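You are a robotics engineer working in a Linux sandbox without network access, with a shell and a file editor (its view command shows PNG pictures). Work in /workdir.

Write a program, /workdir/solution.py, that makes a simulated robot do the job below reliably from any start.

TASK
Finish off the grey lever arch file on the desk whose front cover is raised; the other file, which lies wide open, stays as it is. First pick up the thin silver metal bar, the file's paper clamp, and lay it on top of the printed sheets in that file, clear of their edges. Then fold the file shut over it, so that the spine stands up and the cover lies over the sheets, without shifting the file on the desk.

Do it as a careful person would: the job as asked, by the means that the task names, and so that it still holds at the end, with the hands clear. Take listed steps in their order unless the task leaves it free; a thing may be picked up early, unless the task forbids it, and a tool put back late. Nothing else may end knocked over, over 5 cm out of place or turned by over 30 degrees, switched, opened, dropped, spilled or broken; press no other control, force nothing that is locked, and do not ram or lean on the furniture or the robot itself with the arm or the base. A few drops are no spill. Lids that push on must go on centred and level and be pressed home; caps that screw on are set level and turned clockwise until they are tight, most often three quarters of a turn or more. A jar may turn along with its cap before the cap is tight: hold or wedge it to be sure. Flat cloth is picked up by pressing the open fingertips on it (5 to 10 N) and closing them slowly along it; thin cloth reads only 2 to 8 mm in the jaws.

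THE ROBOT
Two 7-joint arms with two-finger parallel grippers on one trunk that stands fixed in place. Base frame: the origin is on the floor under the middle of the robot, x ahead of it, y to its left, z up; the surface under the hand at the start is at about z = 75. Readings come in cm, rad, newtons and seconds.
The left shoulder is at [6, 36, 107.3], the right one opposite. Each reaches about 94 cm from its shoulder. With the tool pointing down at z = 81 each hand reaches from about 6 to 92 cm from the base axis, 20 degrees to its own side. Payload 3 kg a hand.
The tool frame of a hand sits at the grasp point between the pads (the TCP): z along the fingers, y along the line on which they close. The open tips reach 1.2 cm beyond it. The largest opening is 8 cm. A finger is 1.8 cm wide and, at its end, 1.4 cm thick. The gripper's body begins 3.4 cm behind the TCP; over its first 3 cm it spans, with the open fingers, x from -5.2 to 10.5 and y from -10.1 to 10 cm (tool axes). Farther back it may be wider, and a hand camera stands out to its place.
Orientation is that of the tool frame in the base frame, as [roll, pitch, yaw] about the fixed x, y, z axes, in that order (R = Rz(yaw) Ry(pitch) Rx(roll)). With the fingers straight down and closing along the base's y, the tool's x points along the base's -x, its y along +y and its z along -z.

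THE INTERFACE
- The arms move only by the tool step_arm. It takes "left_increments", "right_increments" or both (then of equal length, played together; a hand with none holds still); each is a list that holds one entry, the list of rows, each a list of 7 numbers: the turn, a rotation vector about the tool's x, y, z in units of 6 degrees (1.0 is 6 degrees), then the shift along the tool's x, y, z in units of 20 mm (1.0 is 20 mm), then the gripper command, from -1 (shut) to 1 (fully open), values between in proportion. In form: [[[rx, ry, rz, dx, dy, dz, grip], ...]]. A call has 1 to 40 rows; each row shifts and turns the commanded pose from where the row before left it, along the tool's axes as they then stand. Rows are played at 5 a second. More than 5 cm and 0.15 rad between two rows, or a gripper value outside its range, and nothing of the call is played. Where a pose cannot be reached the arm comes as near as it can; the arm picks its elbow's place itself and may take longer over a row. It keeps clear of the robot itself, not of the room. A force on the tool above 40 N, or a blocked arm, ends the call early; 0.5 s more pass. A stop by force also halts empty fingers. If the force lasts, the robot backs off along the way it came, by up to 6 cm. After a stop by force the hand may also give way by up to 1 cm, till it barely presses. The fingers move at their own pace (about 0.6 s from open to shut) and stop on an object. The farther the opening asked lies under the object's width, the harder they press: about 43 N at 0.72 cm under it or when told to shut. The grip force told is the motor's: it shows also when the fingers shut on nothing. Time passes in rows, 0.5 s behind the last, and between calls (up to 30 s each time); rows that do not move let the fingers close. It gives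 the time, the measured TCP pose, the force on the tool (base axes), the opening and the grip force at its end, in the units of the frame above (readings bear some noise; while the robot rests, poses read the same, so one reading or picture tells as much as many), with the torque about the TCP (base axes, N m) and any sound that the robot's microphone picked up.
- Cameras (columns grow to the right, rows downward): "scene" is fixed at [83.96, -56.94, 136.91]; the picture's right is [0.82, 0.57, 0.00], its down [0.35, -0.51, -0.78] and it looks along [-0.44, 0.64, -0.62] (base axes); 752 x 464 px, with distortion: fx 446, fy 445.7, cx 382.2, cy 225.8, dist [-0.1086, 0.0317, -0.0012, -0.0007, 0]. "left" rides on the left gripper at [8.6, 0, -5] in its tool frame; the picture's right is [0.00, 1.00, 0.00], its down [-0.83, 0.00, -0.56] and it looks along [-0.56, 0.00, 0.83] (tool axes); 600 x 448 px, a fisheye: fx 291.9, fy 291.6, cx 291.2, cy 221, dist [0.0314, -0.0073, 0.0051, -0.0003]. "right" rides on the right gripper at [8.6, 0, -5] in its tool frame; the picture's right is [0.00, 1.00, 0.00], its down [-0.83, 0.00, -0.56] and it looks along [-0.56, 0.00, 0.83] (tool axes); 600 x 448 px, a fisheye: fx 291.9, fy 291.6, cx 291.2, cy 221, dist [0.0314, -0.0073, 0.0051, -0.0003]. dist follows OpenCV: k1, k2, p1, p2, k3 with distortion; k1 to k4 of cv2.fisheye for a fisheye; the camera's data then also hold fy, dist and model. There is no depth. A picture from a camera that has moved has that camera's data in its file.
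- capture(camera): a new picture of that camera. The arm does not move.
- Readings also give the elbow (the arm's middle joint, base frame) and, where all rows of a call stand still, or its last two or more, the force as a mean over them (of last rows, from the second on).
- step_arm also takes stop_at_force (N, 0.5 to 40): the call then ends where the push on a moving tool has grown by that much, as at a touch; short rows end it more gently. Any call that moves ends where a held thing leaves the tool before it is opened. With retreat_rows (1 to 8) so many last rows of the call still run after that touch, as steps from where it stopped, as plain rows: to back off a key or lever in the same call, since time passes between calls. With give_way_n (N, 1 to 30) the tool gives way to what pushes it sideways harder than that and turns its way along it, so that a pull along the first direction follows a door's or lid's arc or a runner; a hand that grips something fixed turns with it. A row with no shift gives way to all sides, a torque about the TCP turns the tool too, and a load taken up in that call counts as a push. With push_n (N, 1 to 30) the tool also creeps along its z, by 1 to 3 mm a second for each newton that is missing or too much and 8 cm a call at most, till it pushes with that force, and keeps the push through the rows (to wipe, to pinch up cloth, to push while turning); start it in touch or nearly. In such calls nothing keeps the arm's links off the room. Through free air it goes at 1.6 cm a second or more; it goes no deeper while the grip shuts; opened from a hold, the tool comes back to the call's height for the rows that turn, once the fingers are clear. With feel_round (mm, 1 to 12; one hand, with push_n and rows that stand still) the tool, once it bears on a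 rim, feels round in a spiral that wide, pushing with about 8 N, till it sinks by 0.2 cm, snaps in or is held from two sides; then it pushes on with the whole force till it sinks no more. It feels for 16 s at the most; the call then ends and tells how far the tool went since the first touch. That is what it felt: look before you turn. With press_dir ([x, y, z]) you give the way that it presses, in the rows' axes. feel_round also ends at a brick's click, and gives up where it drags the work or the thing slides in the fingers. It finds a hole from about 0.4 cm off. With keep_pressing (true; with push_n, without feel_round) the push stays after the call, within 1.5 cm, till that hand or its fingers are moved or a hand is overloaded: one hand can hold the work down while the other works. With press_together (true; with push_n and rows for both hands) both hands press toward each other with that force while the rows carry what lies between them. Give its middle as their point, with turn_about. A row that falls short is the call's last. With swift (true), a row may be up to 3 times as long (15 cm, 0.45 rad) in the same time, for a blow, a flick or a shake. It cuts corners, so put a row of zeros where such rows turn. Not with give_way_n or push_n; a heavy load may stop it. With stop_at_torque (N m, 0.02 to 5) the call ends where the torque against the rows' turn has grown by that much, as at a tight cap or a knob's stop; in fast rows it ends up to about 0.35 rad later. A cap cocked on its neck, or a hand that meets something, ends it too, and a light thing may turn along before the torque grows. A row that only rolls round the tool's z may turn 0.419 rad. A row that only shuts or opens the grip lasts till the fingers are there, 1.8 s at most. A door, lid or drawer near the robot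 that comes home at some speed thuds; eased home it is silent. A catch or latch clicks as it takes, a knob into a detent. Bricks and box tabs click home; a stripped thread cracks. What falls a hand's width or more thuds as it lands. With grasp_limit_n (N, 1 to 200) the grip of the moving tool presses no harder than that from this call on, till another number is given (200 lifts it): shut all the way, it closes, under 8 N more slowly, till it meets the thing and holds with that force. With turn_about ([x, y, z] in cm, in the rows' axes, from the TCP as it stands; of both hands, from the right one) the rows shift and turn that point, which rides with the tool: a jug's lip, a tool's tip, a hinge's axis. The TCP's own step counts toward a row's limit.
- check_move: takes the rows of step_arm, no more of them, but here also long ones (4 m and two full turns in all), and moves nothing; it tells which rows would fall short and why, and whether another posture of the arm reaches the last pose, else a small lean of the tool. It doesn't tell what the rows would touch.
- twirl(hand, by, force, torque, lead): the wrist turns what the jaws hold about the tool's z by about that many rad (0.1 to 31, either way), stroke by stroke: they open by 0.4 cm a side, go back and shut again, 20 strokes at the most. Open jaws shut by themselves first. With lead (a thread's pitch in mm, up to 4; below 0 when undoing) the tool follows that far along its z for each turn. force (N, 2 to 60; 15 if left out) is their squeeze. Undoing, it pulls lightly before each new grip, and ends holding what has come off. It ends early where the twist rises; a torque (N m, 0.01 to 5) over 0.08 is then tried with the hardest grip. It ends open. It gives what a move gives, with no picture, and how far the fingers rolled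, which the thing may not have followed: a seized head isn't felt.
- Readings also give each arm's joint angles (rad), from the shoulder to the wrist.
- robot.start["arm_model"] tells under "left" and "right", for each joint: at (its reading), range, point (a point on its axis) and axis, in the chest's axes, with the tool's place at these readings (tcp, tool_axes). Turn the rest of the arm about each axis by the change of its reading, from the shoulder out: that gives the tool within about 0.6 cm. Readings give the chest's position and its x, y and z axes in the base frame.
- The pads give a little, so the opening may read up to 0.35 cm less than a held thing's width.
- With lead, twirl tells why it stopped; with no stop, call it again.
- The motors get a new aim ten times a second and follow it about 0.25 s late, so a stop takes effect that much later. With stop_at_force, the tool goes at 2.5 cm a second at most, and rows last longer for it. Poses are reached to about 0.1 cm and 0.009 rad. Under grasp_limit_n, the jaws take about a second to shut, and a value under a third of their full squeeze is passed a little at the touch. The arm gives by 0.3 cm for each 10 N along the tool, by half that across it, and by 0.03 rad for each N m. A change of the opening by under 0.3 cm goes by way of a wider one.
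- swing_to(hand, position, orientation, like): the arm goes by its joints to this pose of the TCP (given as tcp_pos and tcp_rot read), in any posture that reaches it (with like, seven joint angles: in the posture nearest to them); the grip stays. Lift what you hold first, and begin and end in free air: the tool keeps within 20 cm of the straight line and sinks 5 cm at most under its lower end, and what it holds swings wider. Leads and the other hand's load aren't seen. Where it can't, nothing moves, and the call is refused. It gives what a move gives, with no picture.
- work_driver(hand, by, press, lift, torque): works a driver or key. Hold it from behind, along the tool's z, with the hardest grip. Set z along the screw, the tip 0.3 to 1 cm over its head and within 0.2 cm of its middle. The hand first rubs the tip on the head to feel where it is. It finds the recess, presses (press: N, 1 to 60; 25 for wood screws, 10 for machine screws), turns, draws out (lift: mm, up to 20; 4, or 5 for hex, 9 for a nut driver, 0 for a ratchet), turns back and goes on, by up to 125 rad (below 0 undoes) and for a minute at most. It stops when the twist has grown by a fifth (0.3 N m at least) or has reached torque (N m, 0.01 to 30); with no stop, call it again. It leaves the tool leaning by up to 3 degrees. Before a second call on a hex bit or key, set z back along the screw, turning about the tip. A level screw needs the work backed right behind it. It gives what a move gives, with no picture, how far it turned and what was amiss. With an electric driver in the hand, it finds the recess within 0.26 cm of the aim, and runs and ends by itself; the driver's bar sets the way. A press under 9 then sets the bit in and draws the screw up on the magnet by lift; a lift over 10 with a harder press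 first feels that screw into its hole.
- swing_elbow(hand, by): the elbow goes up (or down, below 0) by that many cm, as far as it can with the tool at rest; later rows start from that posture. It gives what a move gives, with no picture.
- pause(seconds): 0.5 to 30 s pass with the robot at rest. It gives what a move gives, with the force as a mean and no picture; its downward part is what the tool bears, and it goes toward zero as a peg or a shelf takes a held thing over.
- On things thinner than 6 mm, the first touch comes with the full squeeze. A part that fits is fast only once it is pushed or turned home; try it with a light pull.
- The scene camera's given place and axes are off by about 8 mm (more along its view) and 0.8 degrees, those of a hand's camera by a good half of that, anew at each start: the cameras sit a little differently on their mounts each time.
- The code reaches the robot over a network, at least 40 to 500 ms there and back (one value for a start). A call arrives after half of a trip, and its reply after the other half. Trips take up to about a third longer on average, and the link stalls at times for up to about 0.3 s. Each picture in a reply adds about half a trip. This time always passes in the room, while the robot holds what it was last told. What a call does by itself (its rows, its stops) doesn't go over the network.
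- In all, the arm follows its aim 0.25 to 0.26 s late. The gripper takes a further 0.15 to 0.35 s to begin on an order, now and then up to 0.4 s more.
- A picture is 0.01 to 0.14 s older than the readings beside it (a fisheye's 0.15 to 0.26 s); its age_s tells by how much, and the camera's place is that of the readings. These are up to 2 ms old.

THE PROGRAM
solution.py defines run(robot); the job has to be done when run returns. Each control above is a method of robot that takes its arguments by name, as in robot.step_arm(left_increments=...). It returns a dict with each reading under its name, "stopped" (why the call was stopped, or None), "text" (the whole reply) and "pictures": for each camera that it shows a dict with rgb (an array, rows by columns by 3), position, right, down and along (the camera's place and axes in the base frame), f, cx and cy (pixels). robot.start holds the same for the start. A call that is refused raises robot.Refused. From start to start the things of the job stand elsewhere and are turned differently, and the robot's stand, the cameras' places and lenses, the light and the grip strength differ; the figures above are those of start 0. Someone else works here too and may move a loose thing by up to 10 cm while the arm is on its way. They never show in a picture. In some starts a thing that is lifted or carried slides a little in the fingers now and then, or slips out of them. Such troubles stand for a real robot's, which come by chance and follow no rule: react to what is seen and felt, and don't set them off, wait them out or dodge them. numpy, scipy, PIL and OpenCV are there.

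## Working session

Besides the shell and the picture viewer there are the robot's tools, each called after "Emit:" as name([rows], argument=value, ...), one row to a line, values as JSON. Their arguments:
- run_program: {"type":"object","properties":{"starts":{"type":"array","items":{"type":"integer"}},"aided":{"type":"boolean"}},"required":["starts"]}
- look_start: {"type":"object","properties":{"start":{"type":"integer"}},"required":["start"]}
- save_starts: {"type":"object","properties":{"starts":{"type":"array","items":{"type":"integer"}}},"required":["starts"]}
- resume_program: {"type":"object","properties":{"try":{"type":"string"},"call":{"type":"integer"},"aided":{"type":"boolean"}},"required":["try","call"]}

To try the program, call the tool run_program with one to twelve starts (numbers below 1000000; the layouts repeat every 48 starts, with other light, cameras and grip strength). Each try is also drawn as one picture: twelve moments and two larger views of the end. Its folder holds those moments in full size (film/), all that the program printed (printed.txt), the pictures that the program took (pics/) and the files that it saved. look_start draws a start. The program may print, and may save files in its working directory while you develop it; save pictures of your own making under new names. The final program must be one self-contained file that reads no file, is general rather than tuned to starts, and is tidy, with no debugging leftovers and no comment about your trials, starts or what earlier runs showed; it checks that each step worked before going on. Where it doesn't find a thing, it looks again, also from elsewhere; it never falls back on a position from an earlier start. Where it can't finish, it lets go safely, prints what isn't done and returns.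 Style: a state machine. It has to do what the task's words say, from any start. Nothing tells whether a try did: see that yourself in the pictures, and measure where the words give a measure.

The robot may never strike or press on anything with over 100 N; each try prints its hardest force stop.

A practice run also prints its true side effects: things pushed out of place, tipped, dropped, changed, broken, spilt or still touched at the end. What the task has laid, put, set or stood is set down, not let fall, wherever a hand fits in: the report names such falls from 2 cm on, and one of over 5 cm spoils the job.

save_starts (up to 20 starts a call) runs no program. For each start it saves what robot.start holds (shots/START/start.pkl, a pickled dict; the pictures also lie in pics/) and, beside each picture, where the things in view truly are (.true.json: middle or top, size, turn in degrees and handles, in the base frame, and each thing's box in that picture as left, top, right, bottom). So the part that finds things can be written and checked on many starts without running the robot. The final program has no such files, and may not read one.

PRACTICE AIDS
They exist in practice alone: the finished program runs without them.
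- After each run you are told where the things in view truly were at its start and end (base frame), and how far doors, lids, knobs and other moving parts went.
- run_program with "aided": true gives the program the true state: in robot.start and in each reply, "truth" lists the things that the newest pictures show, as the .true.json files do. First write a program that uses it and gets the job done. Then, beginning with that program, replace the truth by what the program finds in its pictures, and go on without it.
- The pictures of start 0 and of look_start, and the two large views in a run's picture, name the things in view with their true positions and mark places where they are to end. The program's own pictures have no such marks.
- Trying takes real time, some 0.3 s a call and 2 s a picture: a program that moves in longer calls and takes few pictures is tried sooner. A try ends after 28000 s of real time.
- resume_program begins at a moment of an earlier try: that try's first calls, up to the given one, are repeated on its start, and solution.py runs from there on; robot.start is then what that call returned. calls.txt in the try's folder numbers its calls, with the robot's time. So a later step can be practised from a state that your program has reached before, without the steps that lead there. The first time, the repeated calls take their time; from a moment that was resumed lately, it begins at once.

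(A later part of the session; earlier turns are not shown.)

```bash
cd /workdir && sed -n 430,815p solution.py
```

```text
        if self.play(start.moved((lowest - start.foot()[2]) * UP), step=step, rest=0,
                     stop_at_force=force):
            return None
        self.aim = start.at_height(self.aim.position[2])
        return self.pose().foot()[2]

    def dab(self, pose, depth):
        """Hop over to a pose on the desk and slowly press by aiming this much below it."""
        above = pose.moved(0.7 * UP)
        sinking = [pose.moved(height * UP) for height in np.arange(0.4, -depth - 0.01, -0.05)]
        self.play(self.aim.at_height(above.position[2]), above, *sinking, step=0.4)


def within_reach(pose):
    """Whether the right arm is long enough for this pose, with the wrist clear of its stops."""
    along = pose.axes()[:, 2]
    to_wrist = pose.position - WRIST_BACK * along - RIGHT_SHOULDER
    depth = to_wrist @ along
    length = np.hypot(depth, np.linalg.norm(to_wrist - depth * along) - WRIST_OUT)
    twist = pose.heading - np.degrees(np.arctan2(to_wrist[1], to_wrist[0]))
    return length < ARM_LENGTH - 1.2 and -105 < twist < 210


@dataclass
class Grasp:
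    pose: Pose                  # with the fingertips on the desk
    offset: float               # of the fingertips from the bar's middle, along the heading
    opening: float


def grasps(bar, heading_now):
    """Ways to take the bar that are within reach, the plainest first.

    A far bar is taken off its middle, with the hand leaning, or with the jaws askew,
    which turn it straight as they shut.
    """
    def effort(option):
        line, skew, lean, offset = option
        turning = abs(line + skew - heading_now) + abs(line + skew - 30)
        return abs(skew) / 4 + abs(lean) / 10 + 0.6 * abs(offset) + turning / 150

    options = itertools.product(bar.angle % 180 + np.array([-180, 0, 180]), range(-60, 61, 15),
                                (-40, -30, -20, 0, 10, 20), (-4.0, -2.0, 0.0, 2.0, 4.0))
    for line, skew, lean, offset in sorted(options, key=effort):
        pose = Pose.standing_on(bar.centre + offset * direction(line), line + skew, lean)
        if abs(offset) + abs(skew) / 20 < 5 and within_reach(pose):
            yield Grasp(pose, offset, min(4.4 + abs(skew) / 15, WIDE))


# ---------------------------------------------------------------- the job

PARKED_LEFT = np.array([44.0, 48.0, 111.0])
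LOOKOUTS = [np.array(place, float) for place in
            [(50, -24, 106), (70, -27, 100), (42, -40, 100), (62, -45, 98), (38, -22, 100)]]
HOVER, CARRY = 4.0, 3.0         # heights of the fingertips: for a last look, and with the bar
BAR_PLACE_Y = -17.0             # on the sheets, with the hand clear of the arches
CAGE = 3.0                      # the opening in which the cover's edge rides loosely
BRACE_LEAN, PUSH_LEAN = -40.0, -30.0


class State(Enum):
    FIND_FILE = auto()
    FIND_BAR = auto()
    PICK_BAR = auto()
    LAY_BAR = auto()
    CHECK_BAR = auto()
    LOWER_COVER = auto()
    CHECK_COVER = auto()
    PUSH_SPINE = auto()
    CHECK_SHUT = auto()
    DONE = auto()
    GIVE_UP = auto()

    def tries(self):
        """How often the state may be entered: the bar may slip or be moved again and again."""
        return 12 if self.name.endswith("_BAR") else 4


class Job:
    """The state machine: each state has a method, which returns the next state."""

    def __init__(self, robot):
        self.robot = robot
        self.right, self.left = Arm(robot, "right"), Arm(robot, "left")
        self.file = self.bar = self.grasp = None
        self.lookouts = list(LOOKOUTS)
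        self.failed_picks = 0
        self.bar_set_down = False
        self.visits = Counter()
        self.undone = ["the bar is not laid on the sheets", "the file is not shut"]

    def run(self):
        steps = {State.FIND_FILE: self.find_file,
                 State.FIND_BAR: self.find_bar,
                 State.PICK_BAR: self.pick_bar,
                 State.LAY_BAR: self.lay_bar,
                 State.CHECK_BAR: self.check_bar,
                 State.LOWER_COVER: self.lower_cover,
                 State.CHECK_COVER: self.check_cover,
                 State.PUSH_SPINE: self.push_spine,
                 State.CHECK_SHUT: self.check_shut}
        state = State.FIND_FILE
        try:
            while state in steps and self.visits[state] < state.tries():
                self.visits[state] += 1
                state = steps[state]()
        except self.robot.Refused as refusal:
            print(f"The robot refused a call: {refusal}")
        self.clear_hands()
        print("Not done: " + "; ".join(self.undone) if self.undone else "Done.")

    # ---- looking

    def scene(self):
        return View(self.robot.capture(camera="scene")["pictures"]["scene"])

    def view_from(self, place):
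        self.right.travel(Pose(place), DESK + 12)
        return self.right.look()

    def view_of_file(self, x=-7.0):
        return self.view_from(self.file.to_base([x, -22.0, 28.0]))

    def find_file(self):
        self.left.travel(Pose(PARKED_LEFT), PARKED_LEFT[2])
        for place in LOOKOUTS:
            self.file = spot_file(self.view_from(place)) or spot_file(self.scene())
            if self.file:
                self.file = spot_file(self.view_of_file())
            if self.file:
                return State.FIND_BAR
        return State.GIVE_UP

    def bar_views(self):
        """Views in which to seek the bar, each with the middle and the span of the search."""
        if self.bar:
            x, y, _ = self.file.from_base(self.bar.centre)
            place = self.file.to_base([x - 6, min(y, -20.0), 20.0])
            place[0] = min(place[0], 70.0)
            yield self.view_from(place), self.bar.centre, 16
        for _ in LOOKOUTS:
            place = self.lookouts.pop(0)
            self.lookouts.append(place)
            yield self.view_from(place), place + [10, 0, 0], 22
        yield self.scene(), (68, -28), 30

    def find_bar(self):
        self.right.set_jaws(WIDE)
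        for view, centre, span in self.bar_views():
            bar = spot_bar(view, self.file, centre, span)
            if bar:
                self.bar = bar
                return self.judge_bar()
        return State.GIVE_UP

    def judge_bar(self):
        if not (self.bar_set_down and self.file.has_on_sheets(self.bar, margin=1.5)):
            return State.PICK_BAR
        self.undone = ["the file is not shut"]
        return State.LOWER_COVER

    # ---- the bar

    def holds_bar(self):
        width = self.right.reading("gripper_width")
        return self.right.opening == 0 and 0.3 < width < BAR_WIDTH + 0.6

    def plan_grasp(self):
        """The plainest grasp that the arm can do; after every two failures, the next one."""
        arm = self.right
        options = itertools.islice(grasps(self.bar, arm.aim.heading), 25)
        feasible = (grasp for grasp in options
                    if arm.can_reach(grasp.pose.moved(HOVER * UP), grasp.pose))
        first = list(itertools.islice(feasible, self.failed_picks // 2 + 1))
        return first[-1] if first else None

    def hover_over_bar(self):
        """Move over the bar until a close look finds it where the hand is aimed; the grasp."""
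        arm = self.right
        for _ in range(5):
            grasp = self.plan_grasp()
            if grasp is None:
                return None
            hover = grasp.pose.moved(HOVER * UP)
            far = np.abs(hover.numbers() - arm.aim.numbers()) > [3, 3, 3, 15, 15, 15]
            arm.opening = grasp.opening
            arm.travel(hover, hover.position[2] + (6 if far.any() else 0))
            aimed_at, seen = self.bar, spot_bar(arm.look(), self.file, self.bar.centre, 12)
            if seen is None:
                # Look from higher up first; if that has been done, go by that look.
                return grasp if self.failed_picks % 2 else None
            self.bar = seen
            shift = seen.centre - aimed_at.centre
            turn = turn_between_lines(seen.angle, aimed_at.angle)
            if np.linalg.norm(shift) < 0.8 and abs(turn) < 6:
                return replace(grasp, pose=grasp.pose.moved(shift))
        return None

    def pick_bar(self):
        arm = self.right
        self.bar_set_down = False
        self.grasp = self.hover_over_bar()
        self.failed_picks += 1
        if self.grasp is None or not arm.go(self.grasp.pose.moved(HOVER * UP)):
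            return State.FIND_BAR
        height = arm.touch_down(DESK - 0.8)
        if height is not None and height < DESK + 1.2:
            if height > DESK + CARD / 2:
                arm.play(arm.aim.moved(0.06 * UP))      # so as not to drag the sheets
            arm.set_jaws(0)
            if self.holds_bar():
                arm.go(arm.aim.moved(CARRY * UP), step=1.0)
            if self.holds_bar():
                self.failed_picks = 0
                return State.LAY_BAR
        self.let_go()
        return State.FIND_BAR

    def let_go(self):
        """Set the bar down if it is held, open the jaws and rise."""
        arm = self.right
        if self.holds_bar():
            arm.touch_down(DESK - 0.5, force=7.0)       # firmly, to level a bar that hangs askew
        arm.set_jaws(4.0)
        arm.go(arm.aim.moved(HOVER * UP), step=1.5)

    def plan_laying(self):
        """The pose that lays the held bar along the middle of the sheets."""
        held = self.grasp.pose
        headings = sorted(self.file.angle + np.array([0, 180]), key=lambda h: abs(h - held.heading))
        for x, heading in itertools.product((0.0, -2.0, -4.0), headings):
            point = self.file.to_base([x, BAR_PLACE_Y, 0]) + self.grasp.offset * direction(heading)
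            pose = Pose.standing_on(point, heading, held.lean)
            if within_reach(pose):
                return pose
        return None

    def lay_bar(self):
        arm = self.right
        goal = self.plan_laying()
        if goal is None:
            self.let_go()
            return State.FIND_BAR
        above = goal.moved((CARRY + CARD) * UP)
        arrived = arm.go(above.moved(-12 * self.file.axes()[:, 1]), above, step=2.0)
        if arrived and self.holds_bar():
            height = arm.touch_down(DESK - 0.5)
            self.bar_set_down = height is not None and height < DESK + 1.2 and self.holds_bar()
        pose = arm.pose()
        self.bar = Bar(pose.foot() - self.grasp.offset * direction(pose.heading), pose.heading)
        if not self.bar_set_down:
            self.let_go()
            return State.FIND_BAR
        arm.set_jaws(4.0)
        arm.go(arm.aim.moved(HOVER * UP), step=1.5)
        return State.CHECK_BAR

    def check_bar(self):
        view = self.view_of_file()
        self.file = spot_file(view) or self.file
        # Silver shows faintly on paper, but here it is known where to look.
        bar = spot_bar(view, self.file, self.bar.centre, 4, least_score=0.2)
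        if bar is None:
            return State.FIND_BAR
        self.bar = bar
        return self.judge_bar()

    # ---- the cover

    def carrying_cover(self, x, spine):
        """The pose in which the cover's edge rests on the lower finger, 2 cm from its tip."""
        _, edge = cover_section(spine)
        roll = COVER_FOLD - 90 + spine / 2
        pose = Pose(self.file.to_base([x, *edge]), self.file.angle, roll=roll)
        return pose.moved(pose.axes() @ [0, (CAGE - CARD) / 2, 2.0 - TIP])

    def lower_cover(self):
        """Tip the cover over and let it down onto the arches without ever pinching it."""
        arm = self.right
        for x in np.arange(0.0, -15.0, -2.0):
            path = [self.carrying_cover(x, spine) for spine in np.linspace(3, ON_ARCHES - 1, 28)]
            above = path[0].moved(-6 * path[0].axes()[:, 2])
            if within_reach(above) and within_reach(path[0]):
                break
        arm.opening = WIDE
        if arm.travel(above, above.position[2]) and arm.play(path[0], step=0.5, stop_at_force=4):
            arm.set_jaws(CAGE)
            if arm.play(*path[1:], step=1.5):
                arm.set_jaws(WIDE)
                arm.go(arm.aim.moved(-9 * self.file.axes()[:, 1]), step=1.5)
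                return State.CHECK_COVER
        arm.set_jaws(WIDE)
        arm.go(arm.aim.moved(-6 * arm.aim.axes()[:, 2]), step=1.5)
        arm.go(arm.aim.moved(-18 * self.file.axes()[:, 1]))
        return State.CHECK_COVER

    def check_cover(self):
        for x in (-7.0, -2.0):
            view = self.view_of_file(x)
            raised, raised_score = fit_file(view, RAISED)
            lowered, lowered_score = fit_file(view, LOWERED)
            if lowered_score > max(raised_score, 0.35):
                self.file = lowered
                return State.PUSH_SPINE
            if raised_score > 0.35:
                self.file = raised
                return State.LOWER_COVER
        return State.GIVE_UP

    # ---- the spine

    def bracing(self, y, z):
        """The right hand's pose at the board's free edge, leaning away from the cover."""
        return Pose.standing_on(self.file.to_base([0, y, z]), self.file.angle - 90, BRACE_LEAN)

    def pushing(self, y, z=4.9):
        """The left hand's pose with the leading edge of its fingertips at y, behind the spine."""
        foot = self.file.to_base([0, y + 1.55, z])
        return Pose.standing_on(foot, self.file.angle + 90, PUSH_LEAN)

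    def feel_board_edge(self):
        """Dab toward the board till the fingertips stand higher; its edge's y and the desk's z."""
        arm = self.right
        places = np.arange(-BOARD - 1.6, -BOARD + 1.7, 0.3)
        if not (arm.travel(self.bracing(-BOARD - 7, 2.0), DESK + 10)
                and arm.go(self.bracing(places[0], 1.5), step=1.5)):
            return None
        if arm.touch_down(DESK - 0.8, step=0.06) is None:
            return None
        desk = arm.aim.foot()[2] - DESK
        heights = []
        for y in places:
            arm.dab(self.bracing(y, desk), depth=0.2)
            heights.append(arm.pose().foot()[2])
            rise = heights[-1] - np.median(heights[:-1] or heights)
            if rise > CARD / 2.5:
                felt = self.file.from_base(arm.pose().foot())[1]
                return felt + max(CARD - rise, 0) / np.tan(np.radians(-BRACE_LEAN)), desk
        return None

    def push_spine(self):
        """Hold the board's edge under the slanted fingertips and push the spine upright."""
        right, left = self.right, self.left
        toward_spine = self.file.axes()[:, 1]
        felt = self.feel_board_edge()
        if felt:
            edge, desk = felt
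            self.file = File(self.file.origin + (edge + BOARD) * toward_spine, self.file.angle)
            right.dab(self.bracing(-BOARD - 0.25, desk), depth=0.4)
            if (right.force()[2] > 4 and left.travel(self.pushing(7.0, 9.0), DESK + 20)
                    and left.go(self.pushing(3.8), step=1.5)):
                limit = 8 + 4 * min(self.visits[State.PUSH_SPINE], 3)
                for y in np.arange(1.2, -1.3, -0.2):
                    moved = left.play(self.pushing(y), step=0.2)
                    if not moved or left.force() @ toward_spine > limit:
                        break
                left.play(left.aim.moved(1.2 * toward_spine), step=0.2)
                left.go(self.pushing(4.0), self.pushing(7.0, 15.0), step=2.0)
        # Take the weight off before drawing back, or the file would come along.
        right.play(right.aim.moved(max(DESK + 0.35 - right.aim.foot()[2], 0) * UP), step=0.2)
        right.go(right.aim.moved(-5 * toward_spine), step=0.7)
        return State.CHECK_SHUT

    def check_shut(self):
        """Feel the cover's height: when shut, it slopes down from the spine to the board."""
        arm, y = self.right, -21.0
        if not arm.travel(self.bracing(y, 9.5), DESK + 11):
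            return State.CHECK_SHUT
        height = arm.touch_down(DESK + 1.0, force=2.5)
        arm.go(self.bracing(y, 9.5), step=1.5)
        if height is None:
            return State.CHECK_COVER
        if height > DESK + SPINE * (1 + y / BOARD) + 1.6:
            return State.PUSH_SPINE
        self.undone = []
        return State.DONE

    def clear_hands(self):
        if self.holds_bar():
            self.let_go()
        for arm in (self.right, self.left):
            arm.go(arm.aim.at_height(max(arm.aim.position[2], DESK + 25)))


def run(robot):
    Job(robot).run()
```

View /workdir/tmp/final_bars.png

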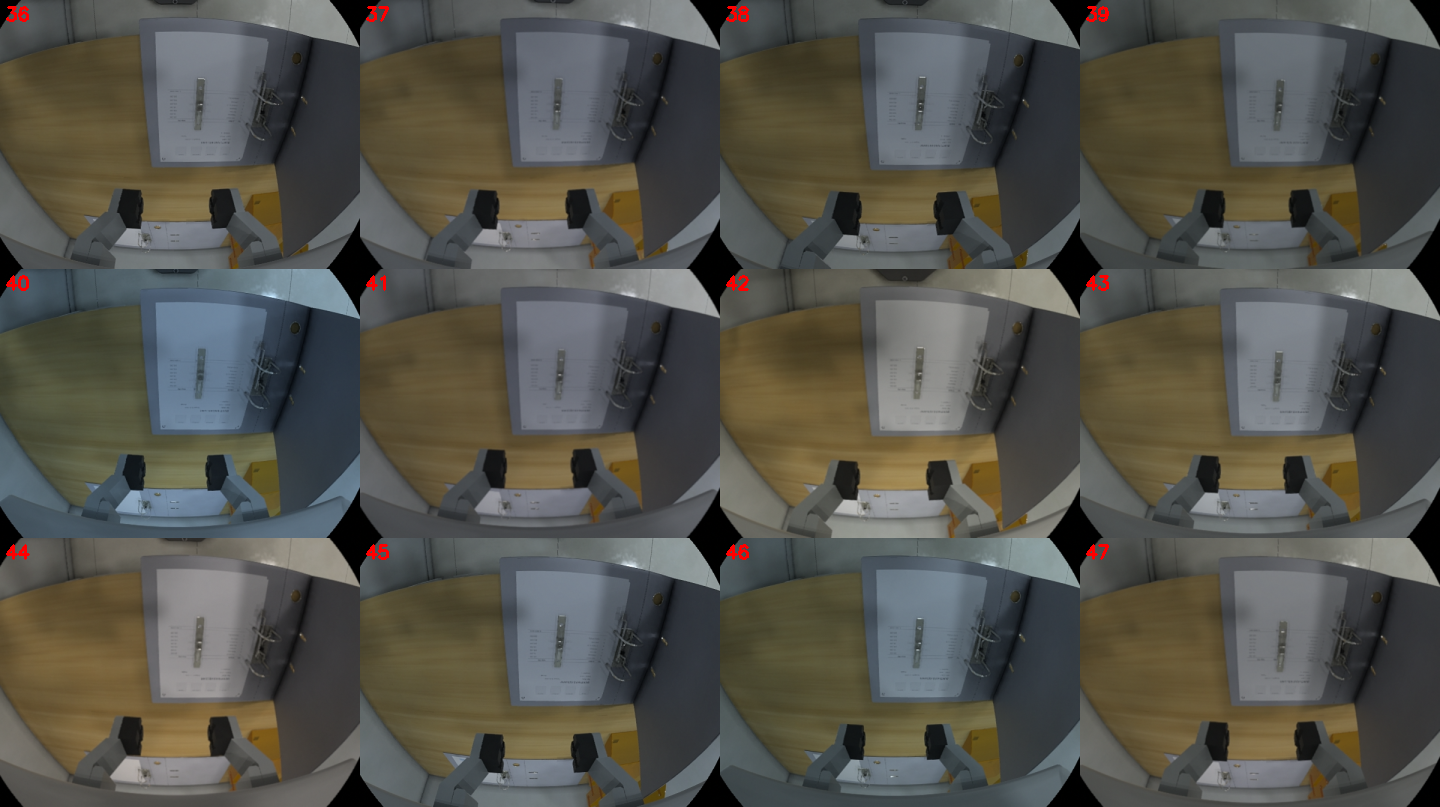

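```bash
cd /workdir && python3 -c "
import cv2, numpy as np
rows=[]
for s,ns in ((37,['014','026','043','060']),(47,['017','029','036','049'])):
    r=[]
    for n in ns:
        im=cv2.imread(f'runs/022_start{s}/pics/{n}_right.png')
        im=cv2.convertScaleAbs(cv2.resize(im,(450,336)),alpha=1.4)
        cv2.putText(im,f'{s} pic {n}',(5,22),cv2.FONT_HERSHEY_SIMPLEX,0.7,(0,0,255),2)
        r.append(im)
    rows.append(np.hstack(r))
cv2.imwrite('tmp/repicks.png',np.vstack(rows))
"
```

```text
(no output)
```

View /workdir/tmp/repicks.png

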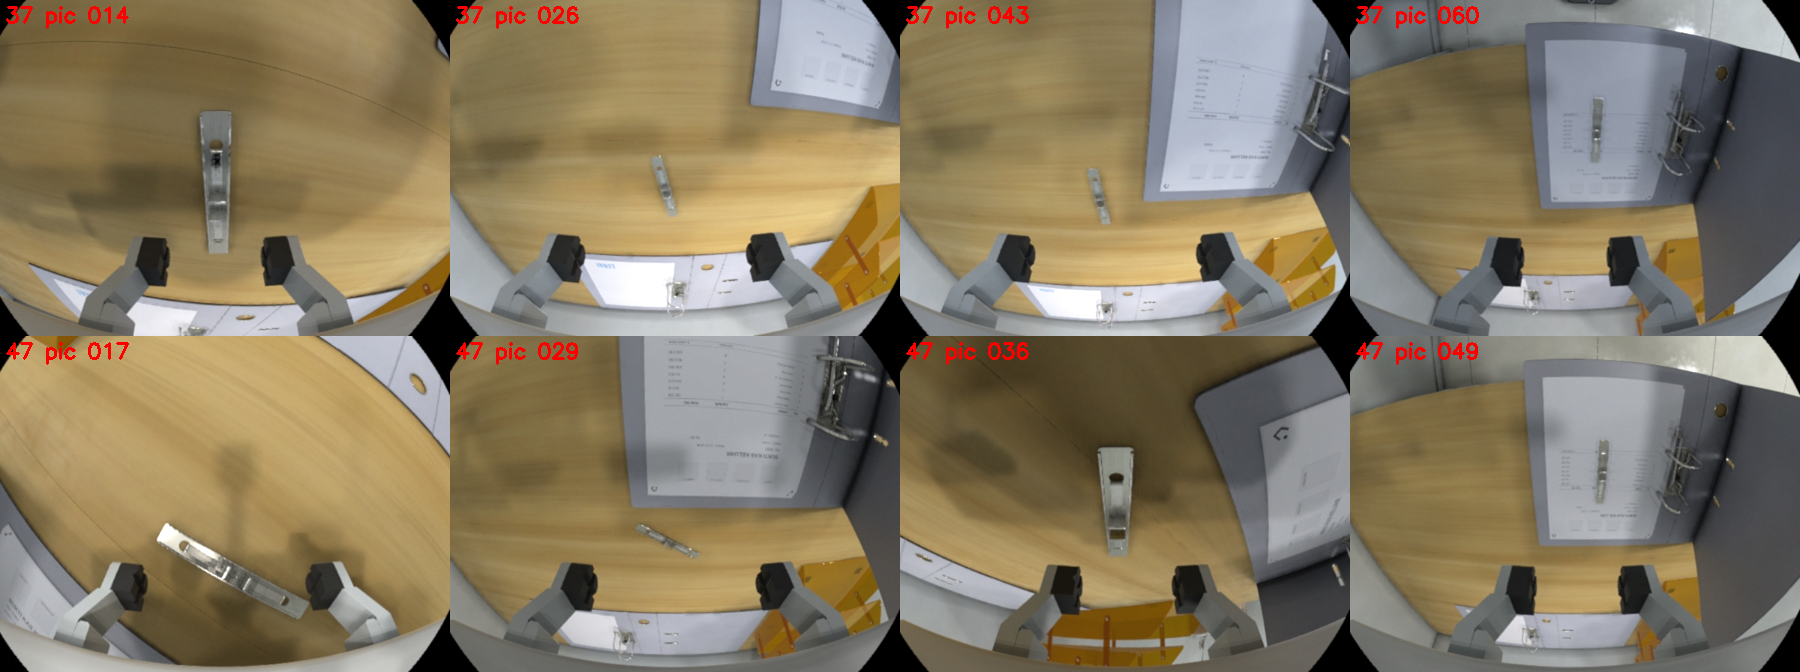

